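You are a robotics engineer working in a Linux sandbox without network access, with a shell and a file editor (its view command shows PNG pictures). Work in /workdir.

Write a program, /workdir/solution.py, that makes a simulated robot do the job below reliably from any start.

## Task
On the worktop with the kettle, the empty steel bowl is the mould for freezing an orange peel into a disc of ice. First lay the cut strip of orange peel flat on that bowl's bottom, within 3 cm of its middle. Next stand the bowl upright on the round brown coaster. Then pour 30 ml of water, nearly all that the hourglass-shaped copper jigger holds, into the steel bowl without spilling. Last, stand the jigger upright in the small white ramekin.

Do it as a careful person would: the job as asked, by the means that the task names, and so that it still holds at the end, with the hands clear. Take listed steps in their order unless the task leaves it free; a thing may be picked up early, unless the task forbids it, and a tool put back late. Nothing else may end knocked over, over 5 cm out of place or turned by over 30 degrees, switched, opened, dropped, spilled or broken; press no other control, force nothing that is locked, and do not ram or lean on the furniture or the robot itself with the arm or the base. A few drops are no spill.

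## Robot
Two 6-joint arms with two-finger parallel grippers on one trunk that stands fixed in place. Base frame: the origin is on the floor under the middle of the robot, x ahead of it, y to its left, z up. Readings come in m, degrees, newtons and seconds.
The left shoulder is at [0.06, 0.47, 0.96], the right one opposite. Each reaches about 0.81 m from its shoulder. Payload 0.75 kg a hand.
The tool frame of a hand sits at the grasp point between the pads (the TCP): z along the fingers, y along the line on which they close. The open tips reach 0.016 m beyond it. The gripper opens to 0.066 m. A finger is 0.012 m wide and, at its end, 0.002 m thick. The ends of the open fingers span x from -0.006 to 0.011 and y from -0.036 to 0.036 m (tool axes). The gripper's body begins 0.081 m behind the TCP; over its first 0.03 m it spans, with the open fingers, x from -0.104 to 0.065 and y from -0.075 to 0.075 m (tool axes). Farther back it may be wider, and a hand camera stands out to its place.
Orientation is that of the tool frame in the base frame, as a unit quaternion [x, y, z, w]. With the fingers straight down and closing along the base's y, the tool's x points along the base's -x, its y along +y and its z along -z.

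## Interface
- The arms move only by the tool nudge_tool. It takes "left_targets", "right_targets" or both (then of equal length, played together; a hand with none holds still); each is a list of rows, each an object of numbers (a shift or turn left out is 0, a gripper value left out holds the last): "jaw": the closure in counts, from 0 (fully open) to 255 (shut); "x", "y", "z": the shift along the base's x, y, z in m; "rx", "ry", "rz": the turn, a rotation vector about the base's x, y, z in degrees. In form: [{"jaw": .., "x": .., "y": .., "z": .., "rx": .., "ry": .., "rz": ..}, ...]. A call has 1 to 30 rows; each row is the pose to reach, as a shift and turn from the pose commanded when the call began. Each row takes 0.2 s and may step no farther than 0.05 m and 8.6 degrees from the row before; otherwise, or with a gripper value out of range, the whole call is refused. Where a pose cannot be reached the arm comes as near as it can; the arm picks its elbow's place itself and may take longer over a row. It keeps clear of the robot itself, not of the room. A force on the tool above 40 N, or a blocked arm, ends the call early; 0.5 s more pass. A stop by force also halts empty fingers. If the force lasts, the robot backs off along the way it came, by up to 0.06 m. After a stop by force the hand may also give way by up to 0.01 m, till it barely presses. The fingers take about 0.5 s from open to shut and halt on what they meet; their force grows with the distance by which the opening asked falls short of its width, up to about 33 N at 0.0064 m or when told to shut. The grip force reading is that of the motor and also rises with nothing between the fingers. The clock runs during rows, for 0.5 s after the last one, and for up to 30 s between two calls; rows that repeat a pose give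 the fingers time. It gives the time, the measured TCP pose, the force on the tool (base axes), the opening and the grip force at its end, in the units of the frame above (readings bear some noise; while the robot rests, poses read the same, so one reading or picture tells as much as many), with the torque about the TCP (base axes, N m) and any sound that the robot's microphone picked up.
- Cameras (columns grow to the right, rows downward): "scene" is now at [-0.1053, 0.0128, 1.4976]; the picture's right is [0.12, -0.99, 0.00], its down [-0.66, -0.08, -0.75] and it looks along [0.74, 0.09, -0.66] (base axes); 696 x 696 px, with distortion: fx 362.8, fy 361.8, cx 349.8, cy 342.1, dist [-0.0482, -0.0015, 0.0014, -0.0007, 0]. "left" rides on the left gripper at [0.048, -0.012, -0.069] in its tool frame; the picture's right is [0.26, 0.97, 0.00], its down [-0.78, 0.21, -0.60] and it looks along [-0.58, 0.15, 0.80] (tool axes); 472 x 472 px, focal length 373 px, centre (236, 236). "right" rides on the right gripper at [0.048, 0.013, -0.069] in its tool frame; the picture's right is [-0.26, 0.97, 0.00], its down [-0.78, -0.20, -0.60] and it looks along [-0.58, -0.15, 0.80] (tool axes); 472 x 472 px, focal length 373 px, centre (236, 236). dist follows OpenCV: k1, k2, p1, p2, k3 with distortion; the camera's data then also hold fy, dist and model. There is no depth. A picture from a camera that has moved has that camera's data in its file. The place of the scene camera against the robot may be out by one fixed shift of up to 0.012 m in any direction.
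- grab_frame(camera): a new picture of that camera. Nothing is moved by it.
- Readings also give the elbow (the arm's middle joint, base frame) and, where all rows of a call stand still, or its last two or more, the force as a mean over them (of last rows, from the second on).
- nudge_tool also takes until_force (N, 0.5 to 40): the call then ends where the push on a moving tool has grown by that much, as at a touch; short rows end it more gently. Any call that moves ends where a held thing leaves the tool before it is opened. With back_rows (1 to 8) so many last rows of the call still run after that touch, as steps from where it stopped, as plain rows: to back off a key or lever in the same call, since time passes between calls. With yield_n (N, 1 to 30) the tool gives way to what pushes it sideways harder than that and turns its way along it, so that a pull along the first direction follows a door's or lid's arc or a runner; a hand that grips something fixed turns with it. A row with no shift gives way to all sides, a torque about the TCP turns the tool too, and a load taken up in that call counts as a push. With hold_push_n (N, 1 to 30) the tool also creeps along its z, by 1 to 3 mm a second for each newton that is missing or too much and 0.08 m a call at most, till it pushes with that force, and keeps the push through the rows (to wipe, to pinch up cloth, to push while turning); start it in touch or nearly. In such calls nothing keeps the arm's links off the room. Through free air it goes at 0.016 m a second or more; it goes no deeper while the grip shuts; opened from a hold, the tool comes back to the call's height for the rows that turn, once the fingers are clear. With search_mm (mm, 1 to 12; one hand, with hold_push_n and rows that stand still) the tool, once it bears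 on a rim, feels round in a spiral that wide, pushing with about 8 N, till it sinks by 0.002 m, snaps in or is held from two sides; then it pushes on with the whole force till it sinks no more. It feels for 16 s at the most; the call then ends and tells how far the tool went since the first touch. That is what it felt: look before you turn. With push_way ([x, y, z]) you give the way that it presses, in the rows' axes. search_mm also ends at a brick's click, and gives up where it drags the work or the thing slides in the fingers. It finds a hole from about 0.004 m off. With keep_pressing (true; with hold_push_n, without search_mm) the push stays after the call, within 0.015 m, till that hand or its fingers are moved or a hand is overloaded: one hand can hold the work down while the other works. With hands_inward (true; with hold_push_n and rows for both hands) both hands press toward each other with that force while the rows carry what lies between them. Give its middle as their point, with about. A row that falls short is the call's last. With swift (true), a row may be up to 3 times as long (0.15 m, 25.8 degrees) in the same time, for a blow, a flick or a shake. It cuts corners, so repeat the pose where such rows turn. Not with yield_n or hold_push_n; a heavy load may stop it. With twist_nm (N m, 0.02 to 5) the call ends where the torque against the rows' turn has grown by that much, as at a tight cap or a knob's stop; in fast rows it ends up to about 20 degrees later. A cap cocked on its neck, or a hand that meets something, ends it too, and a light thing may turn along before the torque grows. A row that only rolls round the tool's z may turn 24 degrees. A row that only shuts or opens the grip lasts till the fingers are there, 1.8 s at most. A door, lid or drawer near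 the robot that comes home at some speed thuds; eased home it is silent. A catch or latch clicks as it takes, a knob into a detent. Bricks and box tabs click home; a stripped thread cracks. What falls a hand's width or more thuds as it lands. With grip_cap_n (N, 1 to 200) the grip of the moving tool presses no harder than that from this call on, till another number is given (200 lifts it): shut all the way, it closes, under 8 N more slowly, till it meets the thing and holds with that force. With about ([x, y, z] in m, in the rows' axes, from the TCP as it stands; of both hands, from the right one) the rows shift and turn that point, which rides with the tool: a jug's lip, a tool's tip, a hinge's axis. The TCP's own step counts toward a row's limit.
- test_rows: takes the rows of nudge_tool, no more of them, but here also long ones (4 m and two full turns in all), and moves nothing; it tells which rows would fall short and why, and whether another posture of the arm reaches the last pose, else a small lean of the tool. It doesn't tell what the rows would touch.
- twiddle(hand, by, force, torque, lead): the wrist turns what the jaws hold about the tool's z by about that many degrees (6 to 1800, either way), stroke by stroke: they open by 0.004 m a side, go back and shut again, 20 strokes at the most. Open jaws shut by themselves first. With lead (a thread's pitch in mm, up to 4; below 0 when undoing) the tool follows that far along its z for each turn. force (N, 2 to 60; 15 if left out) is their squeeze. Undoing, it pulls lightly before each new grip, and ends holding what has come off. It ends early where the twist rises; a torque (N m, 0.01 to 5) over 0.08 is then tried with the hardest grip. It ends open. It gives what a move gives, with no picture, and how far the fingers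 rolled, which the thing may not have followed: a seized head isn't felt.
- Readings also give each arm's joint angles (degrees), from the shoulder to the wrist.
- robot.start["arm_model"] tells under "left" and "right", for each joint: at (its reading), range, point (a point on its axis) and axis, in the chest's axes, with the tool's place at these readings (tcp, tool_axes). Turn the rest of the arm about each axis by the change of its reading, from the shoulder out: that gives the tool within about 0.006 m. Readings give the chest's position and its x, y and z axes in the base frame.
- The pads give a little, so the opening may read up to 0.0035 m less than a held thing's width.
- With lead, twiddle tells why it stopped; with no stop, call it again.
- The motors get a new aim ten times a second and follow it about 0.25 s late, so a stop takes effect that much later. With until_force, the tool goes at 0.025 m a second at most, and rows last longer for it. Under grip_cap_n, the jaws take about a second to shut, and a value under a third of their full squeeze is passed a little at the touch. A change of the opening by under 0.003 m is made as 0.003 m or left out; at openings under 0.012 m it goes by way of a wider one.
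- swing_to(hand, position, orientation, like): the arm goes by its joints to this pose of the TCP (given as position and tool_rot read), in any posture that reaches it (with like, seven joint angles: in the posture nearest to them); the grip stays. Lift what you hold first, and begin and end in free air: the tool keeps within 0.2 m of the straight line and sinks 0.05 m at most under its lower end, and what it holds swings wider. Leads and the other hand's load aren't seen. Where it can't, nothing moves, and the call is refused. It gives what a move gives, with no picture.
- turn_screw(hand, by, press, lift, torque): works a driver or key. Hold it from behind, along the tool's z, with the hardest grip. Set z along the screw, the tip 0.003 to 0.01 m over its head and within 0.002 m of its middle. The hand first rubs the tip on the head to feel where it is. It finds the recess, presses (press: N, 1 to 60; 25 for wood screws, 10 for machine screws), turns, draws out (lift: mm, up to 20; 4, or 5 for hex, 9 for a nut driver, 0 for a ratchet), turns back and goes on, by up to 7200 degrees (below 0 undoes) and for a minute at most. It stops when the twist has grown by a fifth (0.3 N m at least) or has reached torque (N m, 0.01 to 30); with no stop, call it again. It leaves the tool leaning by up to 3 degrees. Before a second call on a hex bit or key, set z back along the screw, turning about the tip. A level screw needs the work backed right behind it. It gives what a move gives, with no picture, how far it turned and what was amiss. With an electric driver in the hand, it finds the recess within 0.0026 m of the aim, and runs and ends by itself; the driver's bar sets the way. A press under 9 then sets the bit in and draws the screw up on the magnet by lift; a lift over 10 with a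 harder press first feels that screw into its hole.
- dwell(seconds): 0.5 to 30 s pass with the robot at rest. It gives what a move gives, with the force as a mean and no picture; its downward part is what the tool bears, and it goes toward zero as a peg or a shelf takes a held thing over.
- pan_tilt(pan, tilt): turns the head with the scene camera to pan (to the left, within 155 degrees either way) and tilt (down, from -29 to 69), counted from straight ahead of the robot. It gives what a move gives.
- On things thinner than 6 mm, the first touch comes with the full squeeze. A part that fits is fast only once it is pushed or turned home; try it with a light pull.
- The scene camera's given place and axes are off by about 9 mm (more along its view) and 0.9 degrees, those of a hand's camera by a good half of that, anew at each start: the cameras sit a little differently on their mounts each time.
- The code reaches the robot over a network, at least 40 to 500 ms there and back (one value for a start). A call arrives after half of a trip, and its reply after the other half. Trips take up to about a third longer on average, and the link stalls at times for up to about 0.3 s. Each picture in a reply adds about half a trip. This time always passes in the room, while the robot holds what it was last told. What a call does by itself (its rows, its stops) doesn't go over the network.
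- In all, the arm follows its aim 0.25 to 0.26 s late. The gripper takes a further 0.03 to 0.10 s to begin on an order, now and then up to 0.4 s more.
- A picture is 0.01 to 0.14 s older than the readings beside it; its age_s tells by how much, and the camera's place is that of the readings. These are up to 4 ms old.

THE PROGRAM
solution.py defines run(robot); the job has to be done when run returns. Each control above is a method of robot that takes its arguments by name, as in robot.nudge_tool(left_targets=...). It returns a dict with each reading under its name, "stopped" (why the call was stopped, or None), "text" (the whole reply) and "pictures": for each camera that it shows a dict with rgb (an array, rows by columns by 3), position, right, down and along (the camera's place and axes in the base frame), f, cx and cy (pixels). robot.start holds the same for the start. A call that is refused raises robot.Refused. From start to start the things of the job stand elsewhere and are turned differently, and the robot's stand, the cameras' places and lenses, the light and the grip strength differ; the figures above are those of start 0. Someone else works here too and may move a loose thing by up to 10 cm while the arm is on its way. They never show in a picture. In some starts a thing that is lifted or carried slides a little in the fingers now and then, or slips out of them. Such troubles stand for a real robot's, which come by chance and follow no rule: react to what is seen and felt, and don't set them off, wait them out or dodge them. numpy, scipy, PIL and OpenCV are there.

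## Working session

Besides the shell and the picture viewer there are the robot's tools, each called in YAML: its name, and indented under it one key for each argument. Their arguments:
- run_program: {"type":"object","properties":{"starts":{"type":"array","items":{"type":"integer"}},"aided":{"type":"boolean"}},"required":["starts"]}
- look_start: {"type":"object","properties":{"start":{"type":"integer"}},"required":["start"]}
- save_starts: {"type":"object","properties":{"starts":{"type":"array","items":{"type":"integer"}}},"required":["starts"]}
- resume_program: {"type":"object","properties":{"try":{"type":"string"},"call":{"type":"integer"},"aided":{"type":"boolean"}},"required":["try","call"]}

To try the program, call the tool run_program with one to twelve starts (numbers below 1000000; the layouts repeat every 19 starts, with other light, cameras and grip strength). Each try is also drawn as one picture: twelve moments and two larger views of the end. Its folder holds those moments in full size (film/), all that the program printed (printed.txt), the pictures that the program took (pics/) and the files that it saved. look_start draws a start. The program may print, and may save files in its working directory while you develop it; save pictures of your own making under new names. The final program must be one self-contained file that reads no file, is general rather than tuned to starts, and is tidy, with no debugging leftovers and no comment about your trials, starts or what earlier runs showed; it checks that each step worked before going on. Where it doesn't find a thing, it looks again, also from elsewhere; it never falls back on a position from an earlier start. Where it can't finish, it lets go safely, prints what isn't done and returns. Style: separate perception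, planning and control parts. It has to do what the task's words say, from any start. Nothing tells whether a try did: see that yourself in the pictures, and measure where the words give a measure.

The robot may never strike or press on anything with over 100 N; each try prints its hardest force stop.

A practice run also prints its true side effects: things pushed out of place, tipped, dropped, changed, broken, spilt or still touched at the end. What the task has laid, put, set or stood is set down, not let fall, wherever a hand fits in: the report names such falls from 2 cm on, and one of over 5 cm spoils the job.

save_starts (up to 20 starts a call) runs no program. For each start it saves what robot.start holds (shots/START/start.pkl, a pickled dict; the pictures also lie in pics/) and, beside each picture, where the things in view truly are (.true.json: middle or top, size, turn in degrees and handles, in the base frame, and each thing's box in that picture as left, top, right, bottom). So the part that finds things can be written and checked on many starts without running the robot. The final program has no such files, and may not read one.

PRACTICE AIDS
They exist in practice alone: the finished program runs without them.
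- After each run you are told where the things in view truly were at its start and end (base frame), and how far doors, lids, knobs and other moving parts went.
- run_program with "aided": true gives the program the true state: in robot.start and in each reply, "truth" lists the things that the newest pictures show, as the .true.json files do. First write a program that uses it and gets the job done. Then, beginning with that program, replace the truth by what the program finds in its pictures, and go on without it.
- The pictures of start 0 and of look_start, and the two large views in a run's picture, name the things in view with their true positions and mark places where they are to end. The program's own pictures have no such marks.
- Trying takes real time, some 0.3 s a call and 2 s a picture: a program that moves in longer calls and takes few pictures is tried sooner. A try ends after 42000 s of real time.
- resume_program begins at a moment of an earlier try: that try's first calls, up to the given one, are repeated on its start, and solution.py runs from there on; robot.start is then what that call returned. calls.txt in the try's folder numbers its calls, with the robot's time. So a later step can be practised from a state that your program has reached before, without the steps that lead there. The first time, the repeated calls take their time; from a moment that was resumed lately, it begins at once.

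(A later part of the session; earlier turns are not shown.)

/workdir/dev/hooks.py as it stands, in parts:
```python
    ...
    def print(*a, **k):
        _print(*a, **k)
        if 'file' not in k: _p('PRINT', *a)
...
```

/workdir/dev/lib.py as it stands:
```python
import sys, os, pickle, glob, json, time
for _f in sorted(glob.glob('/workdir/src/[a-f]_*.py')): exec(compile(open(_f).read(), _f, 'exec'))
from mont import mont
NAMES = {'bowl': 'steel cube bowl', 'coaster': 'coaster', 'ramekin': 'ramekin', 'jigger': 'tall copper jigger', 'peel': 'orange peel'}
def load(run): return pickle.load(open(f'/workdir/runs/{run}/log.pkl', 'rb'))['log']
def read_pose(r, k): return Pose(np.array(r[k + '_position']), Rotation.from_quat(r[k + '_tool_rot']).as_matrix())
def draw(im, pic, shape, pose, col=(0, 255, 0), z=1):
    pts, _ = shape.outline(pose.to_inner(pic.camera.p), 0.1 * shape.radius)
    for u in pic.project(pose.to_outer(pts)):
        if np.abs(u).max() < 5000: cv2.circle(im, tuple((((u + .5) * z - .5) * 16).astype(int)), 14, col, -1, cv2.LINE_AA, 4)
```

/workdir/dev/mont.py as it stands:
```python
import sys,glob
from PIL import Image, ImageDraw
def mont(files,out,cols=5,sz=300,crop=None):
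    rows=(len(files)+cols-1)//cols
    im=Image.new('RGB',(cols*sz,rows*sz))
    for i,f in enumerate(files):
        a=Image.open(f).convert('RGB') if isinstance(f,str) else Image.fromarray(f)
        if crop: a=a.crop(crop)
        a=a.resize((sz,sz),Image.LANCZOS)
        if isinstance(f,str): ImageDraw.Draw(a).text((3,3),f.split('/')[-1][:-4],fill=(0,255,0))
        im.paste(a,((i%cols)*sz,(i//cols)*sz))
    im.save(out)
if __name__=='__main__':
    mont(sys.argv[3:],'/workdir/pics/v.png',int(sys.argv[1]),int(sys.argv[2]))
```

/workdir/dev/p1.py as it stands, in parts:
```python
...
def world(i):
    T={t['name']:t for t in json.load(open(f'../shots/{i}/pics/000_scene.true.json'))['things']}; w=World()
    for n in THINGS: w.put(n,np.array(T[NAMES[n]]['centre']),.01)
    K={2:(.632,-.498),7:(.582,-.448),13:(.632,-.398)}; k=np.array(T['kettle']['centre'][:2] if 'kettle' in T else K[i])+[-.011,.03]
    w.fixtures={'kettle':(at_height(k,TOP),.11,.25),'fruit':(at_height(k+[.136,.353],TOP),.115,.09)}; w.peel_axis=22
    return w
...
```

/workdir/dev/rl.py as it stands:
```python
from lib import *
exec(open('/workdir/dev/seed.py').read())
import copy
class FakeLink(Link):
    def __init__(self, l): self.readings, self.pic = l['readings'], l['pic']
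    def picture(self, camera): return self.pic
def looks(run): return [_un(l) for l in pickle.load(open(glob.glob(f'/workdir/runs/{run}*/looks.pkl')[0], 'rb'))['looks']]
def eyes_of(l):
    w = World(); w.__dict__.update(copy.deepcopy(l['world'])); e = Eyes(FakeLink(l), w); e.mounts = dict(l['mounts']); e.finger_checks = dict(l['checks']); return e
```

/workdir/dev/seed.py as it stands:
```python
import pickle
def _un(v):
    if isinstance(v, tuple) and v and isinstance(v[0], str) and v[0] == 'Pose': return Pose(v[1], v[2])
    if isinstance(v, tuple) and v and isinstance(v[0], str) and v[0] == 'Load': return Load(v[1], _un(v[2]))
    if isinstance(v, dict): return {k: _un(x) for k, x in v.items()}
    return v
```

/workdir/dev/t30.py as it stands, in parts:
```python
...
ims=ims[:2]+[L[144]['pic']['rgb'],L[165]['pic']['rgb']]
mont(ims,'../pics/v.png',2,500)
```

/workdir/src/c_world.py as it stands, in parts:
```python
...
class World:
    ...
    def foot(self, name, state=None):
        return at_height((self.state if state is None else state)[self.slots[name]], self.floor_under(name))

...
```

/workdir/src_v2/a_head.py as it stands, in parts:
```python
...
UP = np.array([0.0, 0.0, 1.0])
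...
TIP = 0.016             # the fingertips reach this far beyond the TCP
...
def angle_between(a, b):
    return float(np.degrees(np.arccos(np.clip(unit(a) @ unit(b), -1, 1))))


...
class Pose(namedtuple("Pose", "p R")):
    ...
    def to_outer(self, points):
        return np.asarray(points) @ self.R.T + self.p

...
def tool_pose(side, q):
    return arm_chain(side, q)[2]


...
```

```bash
cd /workdir; sed -n 14,50p runs/048_start627/dev.txt | cut -c1-200; echo; grep -n "stand_bowl" runs/048_start619/dev.txt; awk '/>> stand_bowl/{f=1} f' runs/048_start619/dev.txt | cut -c1-190 | grep -v "jaws\|water h"
```

```text
[9 7s] >> turn_peel
[10 12s]    jaws (0.066,) 0.0661 0.0
[11 14s]    travel left [0.298 0.269 1.136] err (-5 -2 0) q [-44. -26. 105.   4.  73.  -9.]
[12 14s] look left ('peel', 'bowl', 'coaster') b c r | d(2 1 -0)(0.2 -0.2 0.2) je(0.2 0.2 0.2 -1.1 0.9 1.3) | b:0.42/0.83/0.52 c:0.64/0.98/1.00 r:0.26/0.80/0.34
[13 16s]    jaws (0.066,) 0.0661 0.0
[15 19s]    travel left [0.381 0.112 1.022] err (-0 -2 -1) q [-48.  21.  68.   0.  85.  -2.]
[16 19s] look left ('peel',) p c r | d(1 1 0)(0.3 -0.4 -0.2) je(0.1 0.1 0.2 -0.6 0.8 1.5) | c:0.60/0.97/0.70 r:0.47/0.83/1.00
[16 19s] >> pick_peel
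[17 21s]    jaws (0.066,) 0.0661 0.0
[17 21s]    aslant cost 6.5 pointed end down lean 38
[21 29s]    travel left [0.41  0.069 0.974] err (-1 -1 1) q [-62.  33.  66.  39.  81.  88.]
[22 29s] look scene ('peel',) b j r | j:0.54/0.92/1.00 r:0.41/0.84/0.90 b:0.54/0.96/0.46
[23 29s] look left ('peel',) p c | d(2 3 2)(0.4 -0.1 0.3) je(0.4 0.0 0.2 -0.7 1.2 1.7) | c:0.49/0.95/0.44
[23 29s]    aslant cost 4.7 pointed end down lean 38
[24 31s]    glide left [0.407 0.071 0.959] err (0 1 -0) 0.5
[25 31s] look left ('peel',) p c | d(0 0 1)(-0.0 -0.0 0.0) je(0.4 -0.0 0.2 -0.7 1.2 1.7) | c:0.41/0.97/0.31
[27 34s]    glide left [0.407 0.071 0.936] err (-1 1 0) 0.4
[34 40s]    lower True err (-1 -0 1)
[35 43s]    jaws (np.float64(0.03540137010706773), 7) 0.0342 3.6
[38 47s]    glide left [0.406 0.071 0.949] err (2 1 0) 0.7
[39 47s] >> roll_peel
[43 53s]    travel left [0.348 0.028 0.976] err (-0 2 -4) q [-56.  36.  53.  -2.  91.  68.]
[44 53s] look scene () j r | held tilt 39.8 | j:0.53/0.91/1.00 r:0.39/0.83/0.64
[51 63s]    sweep left [0.356 0.04  0.965] err (-1 1 -0) [1.2, -2.7, 4.5]
[57 70s]    sweep left [0.397 0.1   0.936] err (-0 -0 0) [4.4, -2.6, -6.7]
[57 70s]    put peel [0.39  0.09  0.926] was None
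[58 73s]    jaws (0.066,) 0.0661 0.0
[59 74s]    glide left [0.397 0.1   0.997] err (-1 -0 -0) 0.8
[60 75s]    jaws (0.066,) 0.0661 0.1
[63 81s]    travel left [0.343 0.124 1.022] err (-0 -0 0) q [-51.  14.  79.   0.  82.  -2.]
[64 81s] look left ('peel',) c j r | d(-0 -0 -0)(-0.1 0.1 -0.0) je(0.4 0.0 0.2 -1.1 1.0 1.8) | c:0.57/0.97/0.68 r:0.43/0.79/1.00 j:0.35/0.94/0.19
[64 81s] >> find
[65 81s] look scene ('peel',) b c j r | j:0.53/0.91/1.00 r:0.42/0.82/1.00 c:0.56/0.97/0.55 b:0.24/0.81/0.27
[67 87s]    travel left [0.28  0.498 1.16 ] err (0 2 3) q [  9. -24.  93.  -1. 109.   8.]
[68 87s]    travel right [ 0.28  -0.498  1.16 ] err (2 -1 -2) q [ -8. -23.  94.   0. 108.  -7.]
[69 87s] look scene ('peel',) b c j r | j:0.53/0.90/1.00 r:0.42/0.82/1.00 c:0.68/0.99/1.00 b:0.53/0.91/1.00
[70 89s]    jaws (0.066,) 0.0661 0.1

73:[107 141s] >> stand_bowl
104:[154 201s] >> stand_bowl
[107 141s] >> stand_bowl
[107 141s] >> find
[108 141s] look scene ('bowl',) p b c j r | j:0.63/0.97/1.00 r:0.42/0.82/1.00 c:0.68/0.99/1.00 b:0.56/0.96/0.78
[108 141s] >> pick_bowl
[110 145s]    travel left [0.479 0.346 1.012] err (2 1 5) q [-16.  11.  84.   0.  78. -90.]
[111 145s] look scene ('bowl',) p b c j r | j:0.64/0.96/1.00 r:0.43/0.82/1.00 c:0.68/0.99/1.00 b:0.52/0.94/0.60
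[112 145s] look left ('bowl',) b | d(1 -1 1)(-0.1 -0.4 -0.6) je(0.1 0.0 -0.0 -0.2 -0.2 -4.6) | b:0.46/1.00/0.20
[114 149s]    glide left [0.481 0.345 0.993] err (-0 0 -0) 0.4
[115 149s] look left ('bowl',) b | d(-0 -0 -0)(-0.0 0.1 -0.1) je(0.1 0.1 -0.1 -0.3 -0.1 -4.6) | b:0.42/1.00/0.20
[117 152s]    glide left [0.484 0.344 0.957] err (-1 -1 -1) 0.2
[121 160s]    glide left [0.482 0.342 0.984] err (0 -1 -2) 0.3
[122 160s] look scene ('coaster',) c j r | held tilt 1.5 | j:0.64/0.97/1.00 r:0.44/0.84/1.00 c:0.68/0.99/1.00
[126 166s]    travel left [0.479 0.108 0.988] err (-1 0 0) q [-41.  37.  48.   0.  88. -94.]
[127 166s] look scene ('coaster',) j r | held tilt 0.7 | j:0.63/0.96/1.00 r:0.43/0.83/1.00 c:0.09/0.26/0.40 cW:-
[133 173s]    glide left [0.478 0.109 0.973] err (-0 1 -1) 0.2
[142 182s]    lower True err (-1 -1 4)
[142 182s] >> let_go
[142 182s]    put bowl [0.542 0.065 0.92 ] was None
[145 187s]    glide left [0.472 0.113 1.018] err (0 -0 3) 0.5
[146 187s] look left ('bowl',)  | d(0 0 0)(0.0 0.0 0.0) je(0.1 0.1 -0.1 -0.1 0.1 -5.2) | b:0.21/0.53/0.13 bW:0.15/0.53/0.12 c:0.01/0.05/0.42
[150 196s]    travel left [0.451 0.115 1.058] err (1 -1 0) q [-42.  28.  51.   0.  89.  -2.]
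[151 196s]    put peel [0.548 0.061 0.915] was None
[151 196s] look left ('bowl', 'peel') p b | d(1 0 -0)(0.0 -0.2 0.3) je(0.1 0.1 -0.0 0.1 -0.1 -5.6) | b:0.48/0.82/0.70
[153 201s]    travel left [0.28  0.498 1.16 ] err (-4 2 3) q [  9. -24.  94.  -1. 109.   8.]
[154 201s] look scene ('bowl', 'coaster') p b j r | j:0.63/0.96/1.00 b:0.51/0.88/1.00 r:0.44/0.83/1.00 cW:-
[154 201s] >> pour_water
[154 201s] >> stand_bowl
[154 201s] >> find
[155 201s] look scene ('bowl',) p b j r | j:0.63/0.96/1.00 b:0.51/0.88/1.00 r:0.42/0.81/1.00
[155 201s] >> pick_jigger
[155 201s] >> find
[156 201s] look scene ('jigger',) p b j r | j:0.63/0.96/1.00 b:0.52/0.88/1.00 r:0.43/0.81/1.00
[157 204s]    travel left [0.28  0.498 1.16 ] err (1 2 2) q [  8. -24.  94.   0. 107.   7.]
[160 210s]    travel right [ 0.312 -0.24   1.136] err (-1 1 -2) q [ 44. -20. 101.  -3.  72.   7.]
[161 210s] look right ('jigger', 'ramekin') b j r | d(-1 -0 -1)(0.1 0.3 -0.2) je(-0.3 -0.1 0.1 -0.6 -0.1 6.0) | j:0.48/0.84/1.00 r:0.47/0.82/1.00 b:0.40/0.88/0.29
[164 215s]    travel right [ 0.454 -0.089  1.069] err (1 -1 -2) q [44. 35. 37. -0. 96.  0.]
[165 215s] look right ('jigger',) p b j r | d(-2 1 -0)(-0.3 0.2 -0.8) je(0.0 -0.1 0.1 -0.9 0.2 6.9) | j:0.34/0.64/1.00 r:0.43/0.84/0.39 b:0.45/0.86/0.50
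[167 218s]    travel right [ 0.448 -0.092  1.08 ] err (-1 0 -0) q [ 44.  37.  30.   0. 102.   1.]
[168 218s] look right ('jigger',) p b j r | d(-0 -0 0)(-0.0 -0.1 -0.1) je(0.1 -0.1 0.1 -1.1 0.2 7.0) | j:0.34/0.63/1.00 r:0.44/0.84/0.44 b:0.48/0.89/0.51
[171 223s]    travel right [ 0.457 -0.087  1.061] err (-0 0 1) q [44. 33. 42. -0. 91.  0.]
[172 223s] look right ('jigger',) b j r | d(1 0 -0)(0.0 -0.1 -0.1) je(0.1 -0.1 0.1 -1.1 0.1 7.1) | j:0.36/0.65/1.00 r:0.40/0.83/0.32 b:0.49/0.92/0.45
[172 223s] WATER 37.67745079845211
[172 223s] PRINT water 37.67745079845211
[177 233s]    travel right [ 0.416 -0.057  0.999] err (1 1 1) q [ 68.  31.  78. -67.  74. 103.]
[178 233s] look scene ('jigger',) b r | jW:- b:0.48/0.87/0.72 r:0.42/0.82/0.98
[179 233s] look right ('jigger',) j r | d(-1 3 -0)(0.6 0.5 0.3) je(0.2 -0.1 -0.2 -0.4 -0.3 6.7) | j:0.38/0.76/0.83 b:0.06/0.56/0.38 r:0.33/0.62/0.80
[180 236s]    glide right [ 0.419 -0.056  0.999] err (-0 -0 -3) 0.3
[182 239s]    glide right [ 0.454 -0.064  0.981] err (0 0 0) 0.4
[183 239s] look right ('jigger',) j r | d(0 -0 -1)(0.3 0.1 -0.2) je(0.1 0.0 -0.2 -0.3 -0.3 7.0) | j:0.50/0.89/0.82 r:0.44/0.81/0.61
[185 242s]    glide right [ 0.484 -0.071  0.966] err (1 1 0) 0.2
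[186 242s] look right ('jigger',) j r | d(1 -1 -1)(-0.1 0.1 -0.1) je(-0.0 0.1 -0.2 -0.3 -0.3 6.9) | j:0.45/0.84/0.60 r:0.37/0.77/0.36
[189 245s]    glide right [ 0.484 -0.071  0.966] err (-1 0 -0) 0.5
[193 252s]    glide right [ 0.484 -0.072  0.989] err (0 -1 2) 0.2
[194 252s] look right () r | d(0 -1 -1)(0.1 0.1 -0.2) je(-0.0 0.1 -0.2 -0.3 -0.1 7.0) | held tilt 2.1 | r:0.35/0.79/0.48
[199 263s]    travel right [0.515 0.082 1.064] err (0 0 -0) q [52. 39. 52. -9. 24.  8.]
[200 263s] look scene ('bowl',) b | held tilt 0.5 | b:0.47/0.92/0.47
[201 263s] look right ('bowl',)  | d(-1 1 1)(-0.0 -0.2 0.2) je(0.1 -0.0 -0.3 -0.5 -0.0 6.5) | held tilt 2.8 | bW:-
[204 269s] tilt_through 0.018 took 6.3 tilt 26.0
[207 271s] look right ('bowl',)  | d(-1 0 -1)(0.0 0.4 -0.0) je(0.2 0.0 -0.3 -0.4 0.3 6.9) | held tilt 26.7 | bW:0.34/0.99/0.14
[208 271s] look scene ('bowl',)  | held tilt 26.7 | b:- bW:0.09/0.35/0.44 c:-
[209 278s] tilt_through 0.014 took 6.5 tilt 77.6
[209 278s] LIPS (-13 7 167) (-13 7 159) (-13 7 139) (-13 7 120) (-13 7 108) (-13 7 108) (-13 7 107) (-13 7 105) heading -35 peel (-0 2 3) 224.0
[210 282s] >> stand_jigger
[210 282s]    dash right [ 0.529 -0.19   1.039] err (4 -5 7)
[211 282s] look scene ('ramekin',) p b r | held tilt 0.8 | b:0.51/0.88/1.00 r:0.32/0.82/0.44
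[212 285s]    sweep right [ 0.529 -0.19   0.974] err (-1 -0 0) [1.6, 1.4, 5.4]
[212 285s] >> let_go
[212 285s]    put jigger [ 0.524 -0.189  0.918] was None
[213 288s]    sweep right [ 0.435 -0.202  1.02 ] err (1 -1 -2) [9.8, 9.4, -3.6]
[214 288s] look right ('jigger',) j r | d(-1 0 -2)(0.0 0.4 0.2) je(0.2 0.0 -0.1 -0.5 -0.1 7.0) | j:0.43/0.88/0.73 r:0.30/0.73/0.40
[214 288s] PRINT Done.
[214 288s] AFTER
[220 303s]    travel right [ 0.524 -0.201  1.102] err (0 0 -0) q [  39.   21.   58.  -24.   79. -132.]
[221 303s] look right ('jigger',)  | d(1 -2 0)(0.1 -0.1 -1.0) je(0.1 0.0 -0.2 -0.9 0.3 7.8) | j:0.07/0.28/1.00 jW:0.08/0.30/1.00 r:0.05/0.21/1.00 rW:0.08/0.23/0.60
[222 305s]    travel right [ 0.536 -0.201  1.082] err (0 0 -0) q [  35.   30.   46.  -15.   89. -138.]
[223 305s] look right ('jigger',)  | d(0 0 0)(0.0 0.0 0.0) je(0.1 0.0 -0.2 -0.9 0.3 7.6) | j:0.01/0.05/1.00 jW:0.01/0.06/1.00 r:0.03/0.15/1.00 rW:0.06/0.25/0.68
```

```bash
cd /workdir/dev && cat > t32.py <<'E'
from rl import *
import sys
L={l['call']:l for l in looks(sys.argv[1])}
ims=[]
for c in map(int,sys.argv[4:]):
    l=L[c]; im=l['pic']['rgb']
    if l['camera']=='scene':
        im=im[170:490,160:480]
    im=np.ascontiguousarray(cv2.resize(im,(480,480),interpolation=cv2.INTER_CUBIC)); cv2.putText(im,str(c),(4,18),0,0.6,(0,255,0),2)
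    ims.append(im)
mont(ims,'../pics/v.png',int(sys.argv[2]),int(sys.argv[3]))
E
python3 t32.py 048_start619 3 420 178 200 201 207 208 211
cat > t33.py <<'E'
from rl import *
import sys
for l in looks(sys.argv[1]):
    if l['call']<int(sys.argv[2]): continue
    e=eyes_of(l); print(l['call'],l['camera'],'before:',{n:e.world.foot(n)[:2].round(3).tolist() for n in ('peel','bowl','coaster') if n in e.world.known})
E
python3 t33.py 048_start619 170
```

```text
172 right before: {'peel': [0.544, 0.065], 'bowl': [0.544, 0.062], 'coaster': [0.544, 0.066]}
178 scene before: {'peel': [0.544, 0.065], 'bowl': [0.544, 0.062], 'coaster': [0.544, 0.066]}
179 right before: {'peel': [0.544, 0.065], 'bowl': [0.544, 0.062], 'coaster': [0.544, 0.066]}
183 right before: {'peel': [0.546, 0.066], 'bowl': [0.546, 0.064], 'coaster': [0.546, 0.067]}
186 right before: {'peel': [0.545, 0.066], 'bowl': [0.545, 0.063], 'coaster': [0.545, 0.067]}
194 right before: {'peel': [0.545, 0.066], 'bowl': [0.545, 0.063], 'coaster': [0.545, 0.067]}
200 scene before: {'peel': [0.545, 0.066], 'bowl': [0.545, 0.063], 'coaster': [0.545, 0.067]}
201 right before: {'peel': [0.545, 0.066], 'bowl': [0.545, 0.063], 'coaster': [0.545, 0.067]}
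207 right before: {'peel': [0.544, 0.065], 'bowl': [0.544, 0.063], 'coaster': [0.544, 0.067]}
208 scene before: {'peel': [0.544, 0.065], 'bowl': [0.544, 0.063], 'coaster': [0.544, 0.067]}
211 scene before: {'peel': [0.544, 0.065], 'bowl': [0.544, 0.063], 'coaster': [0.544, 0.067]}
214 right before: {'peel': [0.544, 0.065], 'bowl': [0.544, 0.063], 'coaster': [0.544, 0.067]}
221 right before: {'peel': [0.544, 0.065], 'bowl': [0.544, 0.063], 'coaster': [0.544, 0.067]}
223 right before: {'peel': [0.544, 0.065], 'bowl': [0.545, 0.063], 'coaster': [0.544, 0.067]}
```

View /workdir/pics/v.png

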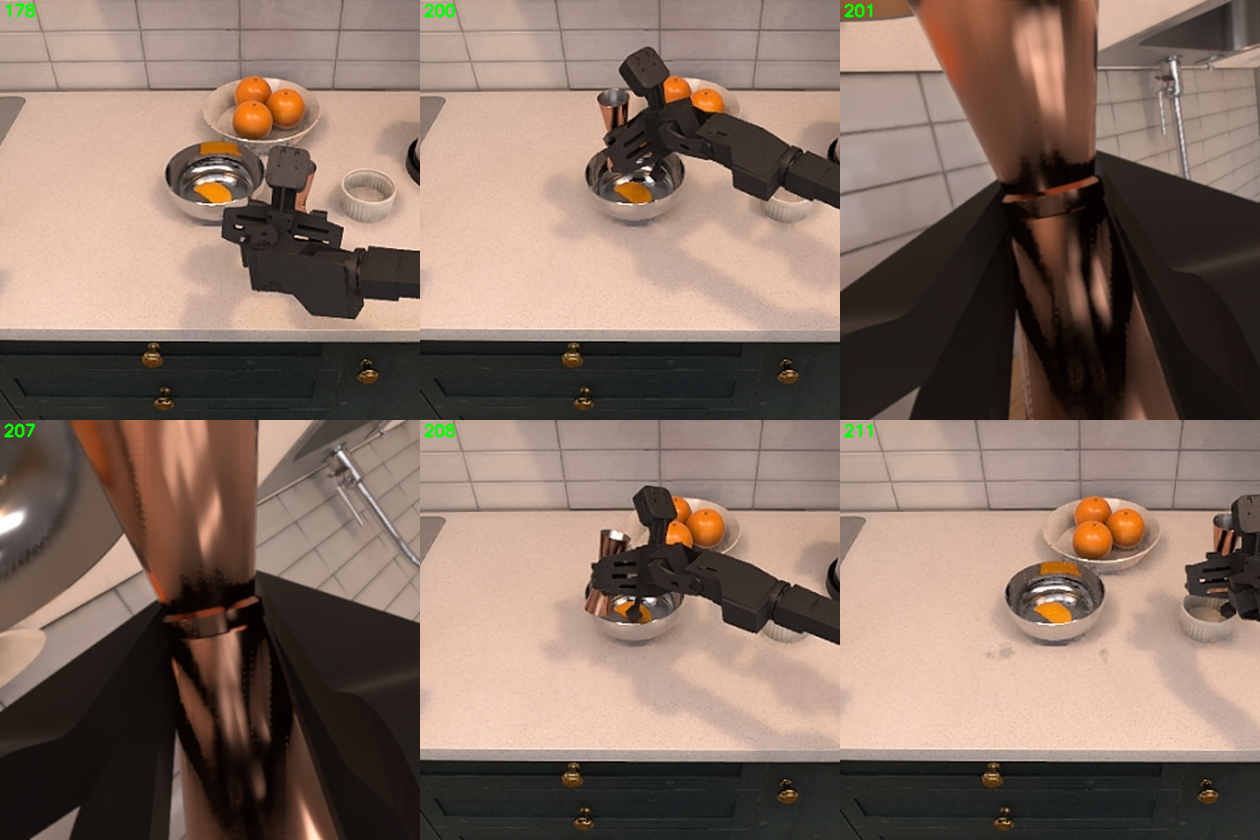

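```bash
cd /workdir && ls runs/048_start619/film; tail -16 runs/048_start619/calls.txt | cut -c1-200; cd dev; python3 t32.py 048_start619 3 420 214 221 223
```

```text
00_0s.png
01_10s.png
02_40s.png
03_58s.png
04_82s.png
05_98s.png
06_138s.png
07_160s.png
08_196s.png
09_214s.png
10_272s.png
11_306s.png
208 271.8 s grab_frame
209 277.6 s nudge_tool
210 281.9 s nudge_tool
211 282.2 s grab_frame
212 284.8 s nudge_tool
213 287.9 s nudge_tool
214 288.2 s grab_frame
215 290.3 s nudge_tool
216 292.9 s nudge_tool
217 295.4 s nudge_tool
218 298.0 s nudge_tool
219 300.5 s nudge_tool
220 303.1 s nudge_tool
221 303.3 s grab_frame
222 305.2 s nudge_tool
223 305.5 s grab_frame
```

View /workdir/runs/048_start619/film.png

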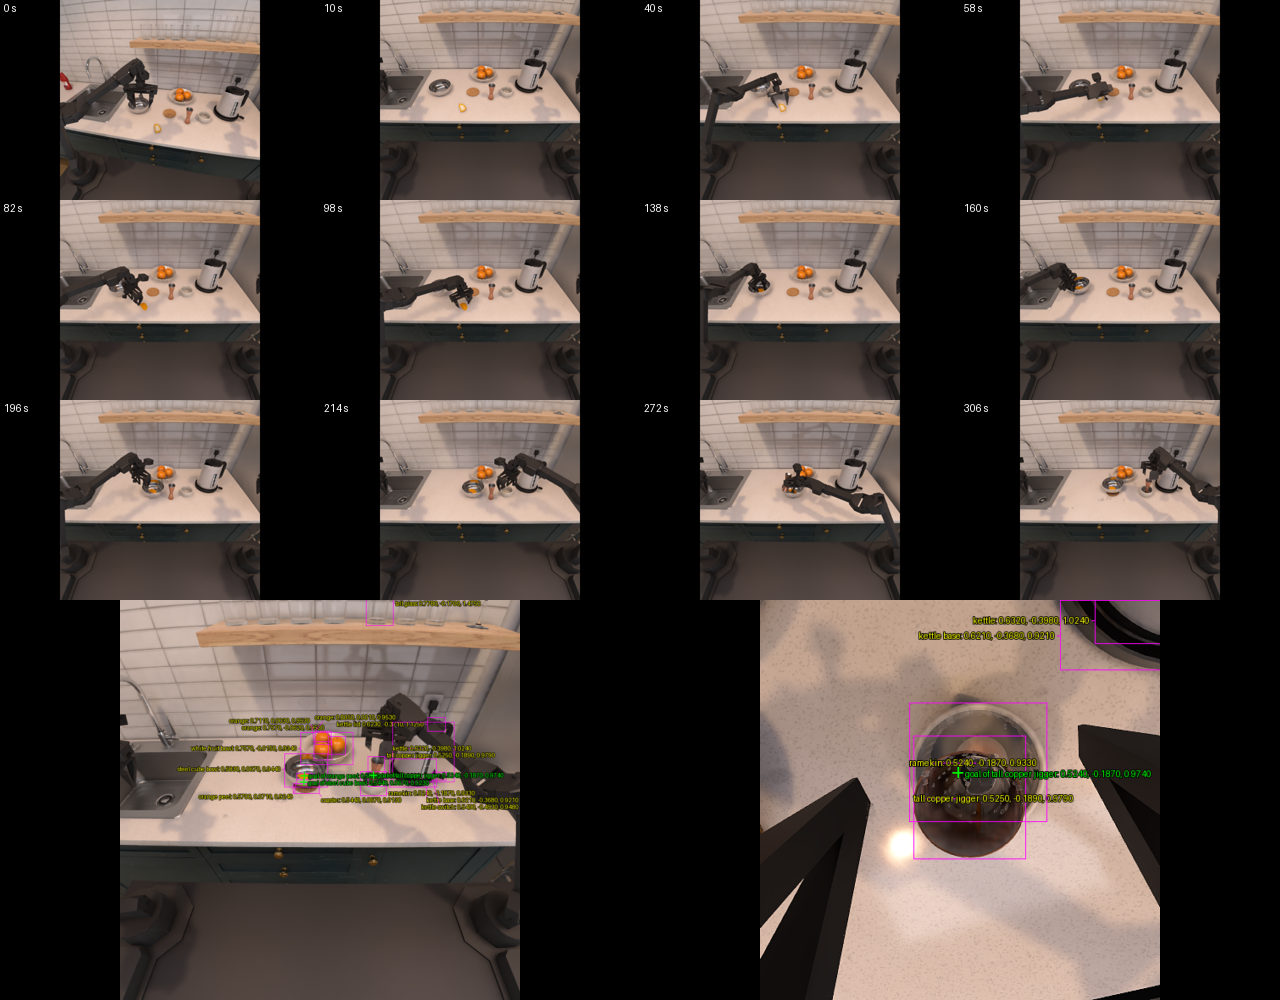

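View /workdir/pics/v.png

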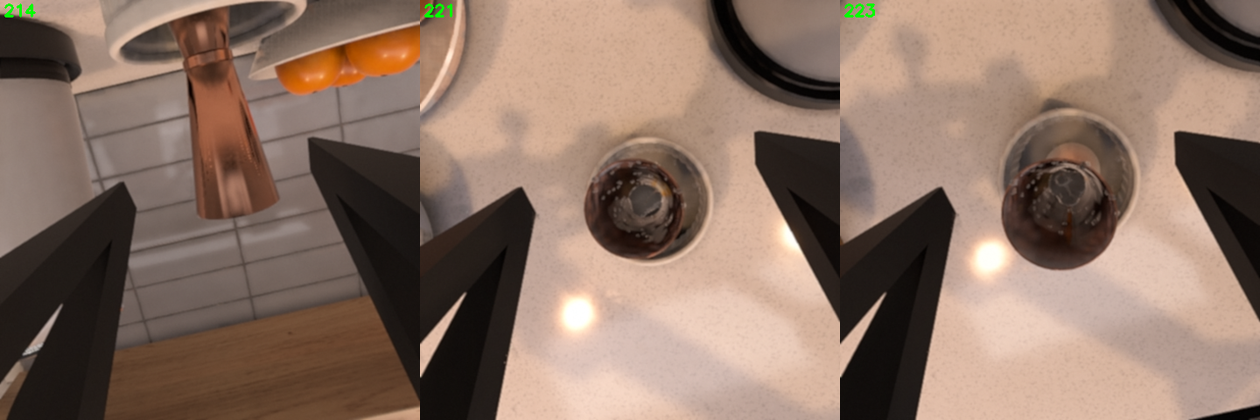

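```bash
cd /workdir && ls runs/048_start627/pics | grep png | head -24 | tr '\n' ' '; ls runs/048_start627/film; cd dev; cat > t34.py <<'E'
import pickle,sys,glob
M=pickle.load(open(glob.glob('/workdir/runs/%s/looks.pkl'%sys.argv[1])[0],'rb'))['moves']
from lib import *
for m in M:
    if int(sys.argv[2])<=m[0]<=int(sys.argv[3]):
        P=tool_pose(m[1],m[4]); print(m[0],P.to_outer(UP*TIP).round(3),'pitch %.0f'%(90-angle_between(P.R[:,2],-UP)),m[5],m[6])
E
python3 t34.py 048_start627 33 59; grep '!!!' ../runs/048_start627/dev.txt | head -3 | cut -c1-400
```

```text
000_left.png 000_right.png 000_scene.png 002_scene.png 003_left.png 006_right.png 009_scene.png 010_scene.png 014_left.png 018_left.png 026_scene.png 027_left.png 029_left.png 042_left.png 045_left.png 051_scene.png 052_left.png 075_left.png 076_scene.png 081_scene.png 086_left.png 089_scene.png 092_left.png 095_scene.png 00_0s.png
01_392s.png
02_572s.png
03_635s.png
04_692s.png
05_740s.png
06_784s.png
07_792s.png
08_835s.png
09_850s.png
10_886s.png
11_893s.png
33 [0.416 0.067 0.914] pitch 51 [-9.3, 12.7, 2.7] 0.0654
34 [0.416 0.067 0.914] pitch 51 [5.0, -14.2, 6.3] 0.0661
35 [0.416 0.068 0.914] pitch 51 [2.6, -9.6, 5.7] 0.0342
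37 [0.415 0.068 0.929] pitch 52 [-1.6, 2.0, -9.2] 0.0338
38 [0.418 0.069 0.939] pitch 51 [0.0, 3.6, -8.7] 0.0338
40 [0.417 0.069 0.967] pitch 51 [-1.3, 2.5, -9.0] 0.0338
41 [0.384 0.046 0.972] pitch 72 [-14.3, 23.3, -8.4] 0.0338
42 [0.351 0.023 0.954] pitch 88 [7.0, -9.9, -1.0] 0.0338
43 [0.351 0.026 0.957] pitch 88 [-1.2, 3.0, -8.4] 0.0338
46 [0.351 0.023 0.959] pitch 81 [17.8, -24.5, 5.5] 0.0338
47 [0.352 0.026 0.96 ] pitch 69 [17.9, -21.6, 3.6] 0.0338
48 [0.352 0.026 0.961] pitch 53 [17.2, -17.2, 0.4] 0.0338
49 [0.349 0.027 0.965] pitch 37 [3.0, -2.4, 5.9] 0.0334
50 [0.349 0.026 0.956] pitch 26 [2.6, -3.0, 4.5] 0.0334
51 [0.348 0.026 0.956] pitch 20 [1.2, -2.7, 4.5] 0.0334
52 [0.355 0.037 0.95 ] pitch 22 [-8.8, 4.0, -4.9] 0.0334
53 [0.366 0.053 0.94 ] pitch 26 [-4.2, 2.5, -6.9] 0.0334
54 [0.38  0.067 0.932] pitch 31 [-1.3, 0.3, -8.6] 0.0334
55 [0.386 0.08  0.932] pitch 35 [2.5, -1.1, -7.3] 0.0334
56 [0.39  0.085 0.927] pitch 39 [-2.2, 2.6, -8.8] 0.0334
57 [0.392 0.088 0.924] pitch 41 [4.4, -2.6, -6.7] 0.0334
58 [0.393 0.089 0.924] pitch 41 [1.5, -0.4, -7.3] 0.0661
59 [0.391 0.088 0.984] pitch 41 [-1.9, 0.5, -8.6] 0.0661
```

```bash
cd /workdir/dev && python3 - <<'E'
from mont import mont
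from PIL import Image
import numpy as np
d='../runs/048_start627/pics/'
fs=[]
for n in '010_scene 018_left 029_left 042_left 045_left 051_scene 052_left 075_left 076_scene'.split():
    im=np.array(Image.open(d+n+'.png').convert('RGB'))
    if 'scene' in n: im=np.ascontiguousarray(im[170:490,160:480]) if n!='076_scene' else im
    fs.append(im)
mont(fs,'../pics/v.png',3,420)
E
```

```text
(no output)
```

View /workdir/pics/v.png

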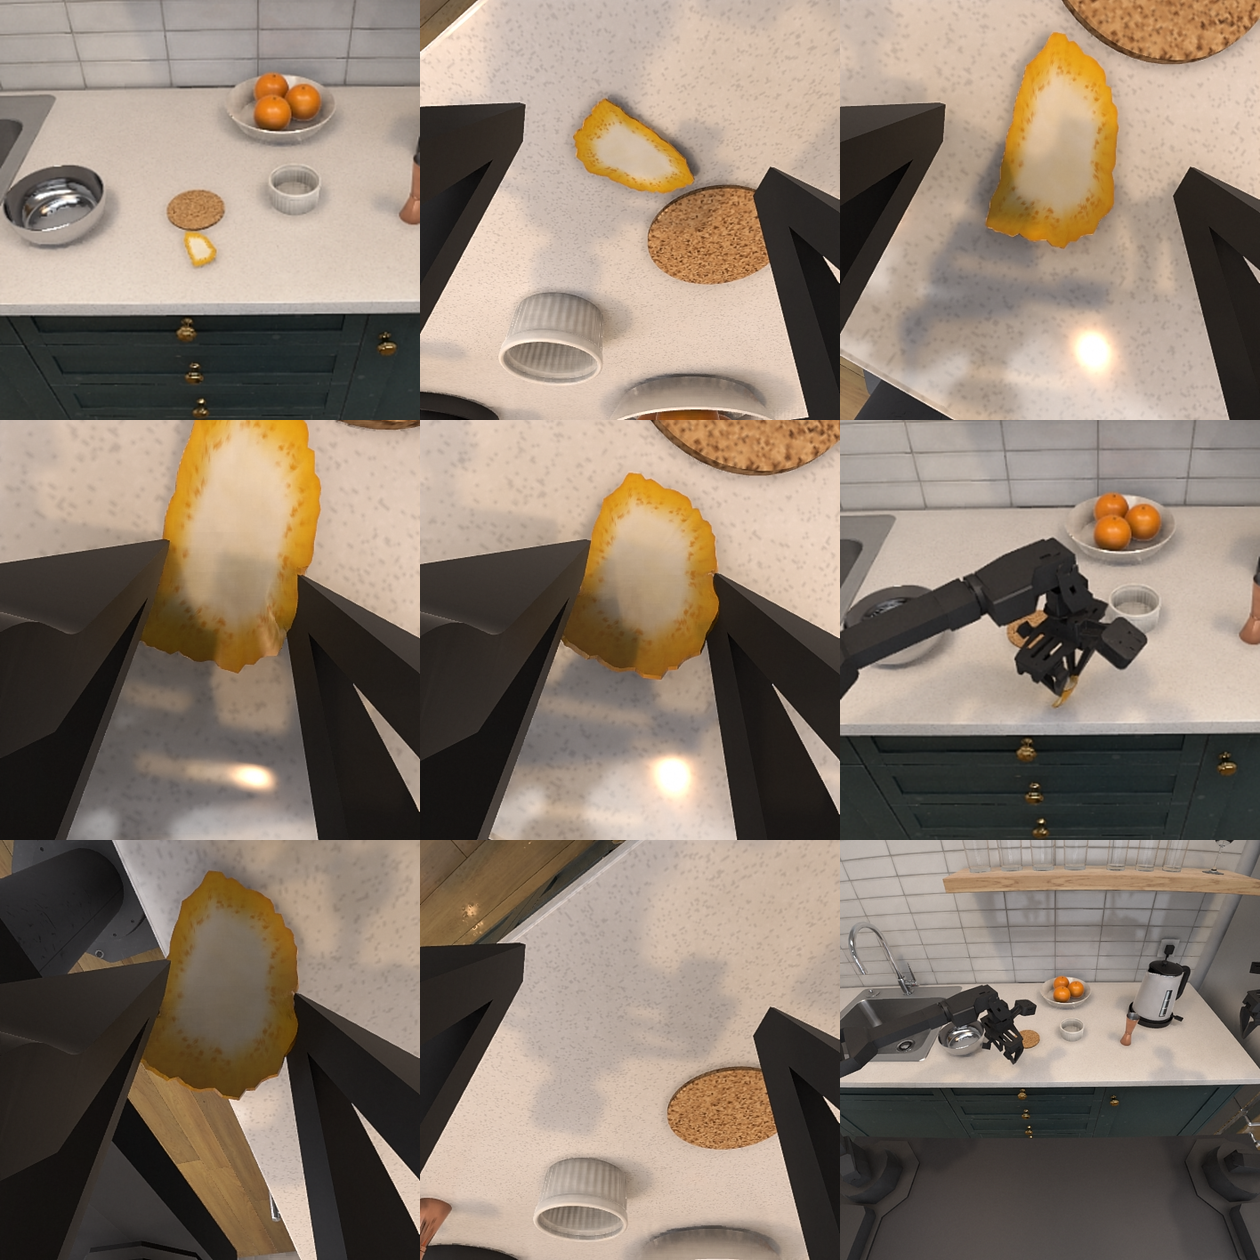

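```bash
cd /workdir && for s in 620 623; do echo == $s; awk '/>> stand_bowl/{exit} /aslant|PRINT|>> roll|put peel|jaws \(np|lower|!!!|>> lay/' runs/048_start$s/dev.txt | sed 's/np.float64//; s/\(0\.0[0-9][0-9][0-9]\)[0-9]*/\1/' | cut -c1-110 | uniq -f2; done
```

```text
== 620
[10 8s]    put peel [0.388 0.126 0.915] was None
[18 22s]    aslant cost 2.5 pointed end up lean 38
[22 27s]    aslant cost 0.1 pointed end up lean 38
[31 35s]    lower True err (1 -0 6)
[32 39s]    jaws ((0.0343), 7) 0.0335 0.1
[36 41s] >> roll_peel
[43 48s] PRINT Trouble: the peel has slipped from the fingers
[44 48s]    put peel [0.455 0.202 0.95 ] was None
[50 56s]    put peel [0.388 0.128 0.915] was [0.455 0.202 0.91 ]
[59 69s]    aslant cost 2.5 pointed end up lean 38
[63 74s]    aslant cost 0.1 pointed end up lean 38
[72 82s]    lower True err (-1 -2 6)
[73 85s]    jaws ((0.0338), 7) 0.0338 0.0
[77 88s] >> roll_peel
[84 95s] PRINT Trouble: the peel has slipped from the fingers
[85 95s]    put peel [0.45  0.219 0.958] was None
[91 103s]    put peel [0.388 0.125 0.915] was [0.45  0.219 0.91 ]
[100 116s]    aslant cost 3.1 pointed end up lean 38
[104 120s]    aslant cost 0.4 pointed end up lean 38
[113 129s]    lower True err (0 -0 2)
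[114 132s]    jaws ((0.0323), 7) 0.031 1.9
[118 135s] PRINT Trouble: the peel has slipped from the fingers
[119 135s]    put peel [0.387 0.123 0.937] was None
[134 156s]    aslant cost 7.5 pointed end down lean 38
[140 165s]    aslant cost 4.6 pointed end down lean 38
[149 174s]    lower True err (0 -1 1)
[150 177s] !!! time: 177.2 | left_position: [0.3728, 0.1413, 0.9272] | left_tool_rot: [0.925, -0.186, 0.325, 0
[154 180s] >> roll_peel
[166 203s] PRINT Trouble: the peel has slipped from the fingers
[167 203s]    put peel [0.449 0.22  0.952] was None
[181 224s]    aslant cost 7.5 pointed end down lean 38
[187 234s]    aslant cost 4.8 pointed end down lean 38
[198 245s]    lower True err (1 -0 2)
[199 248s]    jaws ((0.0312), 7) 0.0317 4.8
[201 250s] !!! time: 250.0 | left_position: [0.381, 0.1671, 0.9413] | left_tool_rot: [0.938, -0.131, 0.318, 0.
[205 252s] >> roll_peel
[229 291s]    put peel [0.39  0.18  0.925] was None
[235 302s] PRINT Trouble: the peel has not turned over
[243 311s]    aslant cost 1.9 pointed end up lean 38
[248 318s]    aslant cost 0.2 pointed end up lean 38
[259 328s]    lower True err (-0 -1 1)
[260 331s]    jaws ((0.0351), 7) 0.0338 1.4
[264 334s] >> roll_peel
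[287 369s]    put peel [0.39  0.181 0.927] was None
[293 380s] >> lay_peel
[313 399s]    lower True err (-1 -1 -0)
[314 402s]    jaws ((0.0335), 7) 0.0331 1.2
[335 421s]    lower False err (0 1 -1)
[335 421s]    put peel [0.518 0.334 0.916] was None
== 623
[10 12s]    put peel [0.441 0.139 0.915] was None
[17 26s]    aslant cost 4.0 pointed end up lean 38
[21 31s]    aslant cost 2.5 pointed end up lean 38
[29 40s]    lower True err (3 -1 15)
[30 43s]    jaws ((0.0341), 7) 0.0351 0.1
[33 45s] >> roll_peel
[51 69s]    put peel [0.389 0.118 0.93 ] was None
[67 94s] PRINT Trouble: the peel has not turned over
[79 111s]    aslant cost 5.9 pointed end up lean 38
[83 116s]    aslant cost 6.6 pointed end up lean 33
[92 127s]    lower True err (2 -1 11)
[93 130s]    jaws ((0.0326), 7) 0.033 0.0
[96 132s] >> roll_peel
[114 156s]    put peel [0.389 0.121 0.927] was None
[130 180s] PRINT Trouble: the peel has not turned over
[142 197s]    aslant cost 6.5 pointed end down lean 38
[148 206s]    put peel [0.422 0.104 0.915] was [0.433 0.132 0.91 ]
[148 206s]    aslant cost 4.7 pointed end down lean 38
[152 209s]    aslant cost 4.6 pointed end down lean 38
[162 220s]    lower False err (-0 -0 -11)
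[163 223s]    jaws ((0.0337), 7) 0.033 0.1
[167 226s] >> roll_peel
[172 232s] PRINT Trouble: the peel has slipped from the fingers
[173 232s]    put peel [0.349 0.109 0.963] was None
[185 251s]    put peel [0.434 0.137 0.915] was [0.349 0.109 0.91 ]
[193 263s]    aslant cost 5.9 pointed end up lean 38
[197 268s]    aslant cost 6.8 pointed end up lean 33
[210 281s]    lower False err (-0 -0 -9)
[211 284s]    jaws ((0.0331), 7) 0.0333 0.1
[215 287s] >> roll_peel
[219 291s] PRINT Trouble: the peel has slipped from the fingers
[220 291s]    put peel [0.451 0.133 0.964] was None
[235 313s]    aslant cost 6.5 pointed end down lean 38
[240 320s]    put peel [0.425 0.108 0.915] was [0.434 0.133 0.91 ]
[240 320s]    aslant cost 4.7 pointed end down lean 38
[244 323s]    aslant cost 4.6 pointed end down lean 38
[254 334s]    lower False err (-1 -0 -11)
[255 337s]    jaws ((0.0323), 7) 0.033 0.1
[258 339s] >> roll_peel
[263 345s] PRINT Trouble: the peel has slipped from the fingers
[264 345s]    put peel [0.381 0.079 0.962] was None
[279 368s]    aslant cost 6.5 pointed end down lean 38
[284 376s]    put peel [0.424 0.107 0.915] was [0.432 0.131 0.91 ]
[284 376s]    aslant cost 4.7 pointed end down lean 38
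[287 377s]    aslant cost 4.6 pointed end down lean 38
[297 388s]    lower False err (-1 0 -11)
[298 391s]    jaws ((0.0306), 7) 0.0318 0.1
[302 394s] >> roll_peel
[307 401s] PRINT Trouble: the peel has slipped from the fingers
[308 401s]    put peel [0.379 0.078 0.961] was None
[324 424s]    aslant cost 6.5 pointed end down lean 38
[329 432s]    put peel [0.424 0.107 0.915] was [0.43  0.129 0.91 ]
[329 432s]    aslant cost 4.7 pointed end down lean 38
[332 434s]    aslant cost 4.6 pointed end down lean 38
[342 444s]    lower False err (1 -0 -11)
[343 447s]    jaws ((0.0308), 7) 0.0318 0.1
[347 450s] >> roll_peel
[353 457s] PRINT Trouble: the peel has slipped from the fingers
[354 457s]    put peel [0.346 0.076 0.959] was None
[366 476s]    put peel [0.432 0.131 0.915] was [0.346 0.076 0.91 ]
[374 487s]    aslant cost 6.5 pointed end down lean 38
[379 494s]    put peel [0.424 0.107 0.915] was [0.431 0.129 0.91 ]
[379 494s]    aslant cost 4.7 pointed end down lean 38
[383 497s]    aslant cost 4.6 pointed end down lean 38
[393 507s]    lower False err (-0 -1 -10)
[394 511s]    jaws ((0.0311), 7) 0.0306 0.7
[397 513s] >> roll_peel
[402 518s] PRINT Trouble: the peel has slipped from the fingers
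[402 518s] >> lay_peel
[409 530s] PRINT Trouble: the peel has slipped from the fingers
[410 530s]    put peel [0.549 0.336 1.003] was None
[410 530s] >> lay_peel
[423 548s]    put peel [0.434 0.135 0.915] was None
[443 571s]    lower False err (0 0 -10)
[444 574s]    jaws ((0.0316), 7) 0.0315 1.5
[457 586s] PRINT Trouble: the peel has slipped from the fingers
[458 586s]    put peel [0.55  0.329 0.989] was None
[466 598s] >> lay_peel
[479 614s]    put peel [0.439 0.153 0.915] was None
[508 649s]    lower False err (-0 1 -13)
[509 652s]    jaws ((0.0309), 7) 0.0333 4.7
[511 655s] !!! time: 654.6 | left_position: [0.4361, 0.1617, 0.9427] | left_tool_rot: [0.358, 0.934, 0.009, 0.
[532 676s]    lower False err (0 -0 0)
[532 676s]    put peel [0.551 0.33  0.917] was None
```

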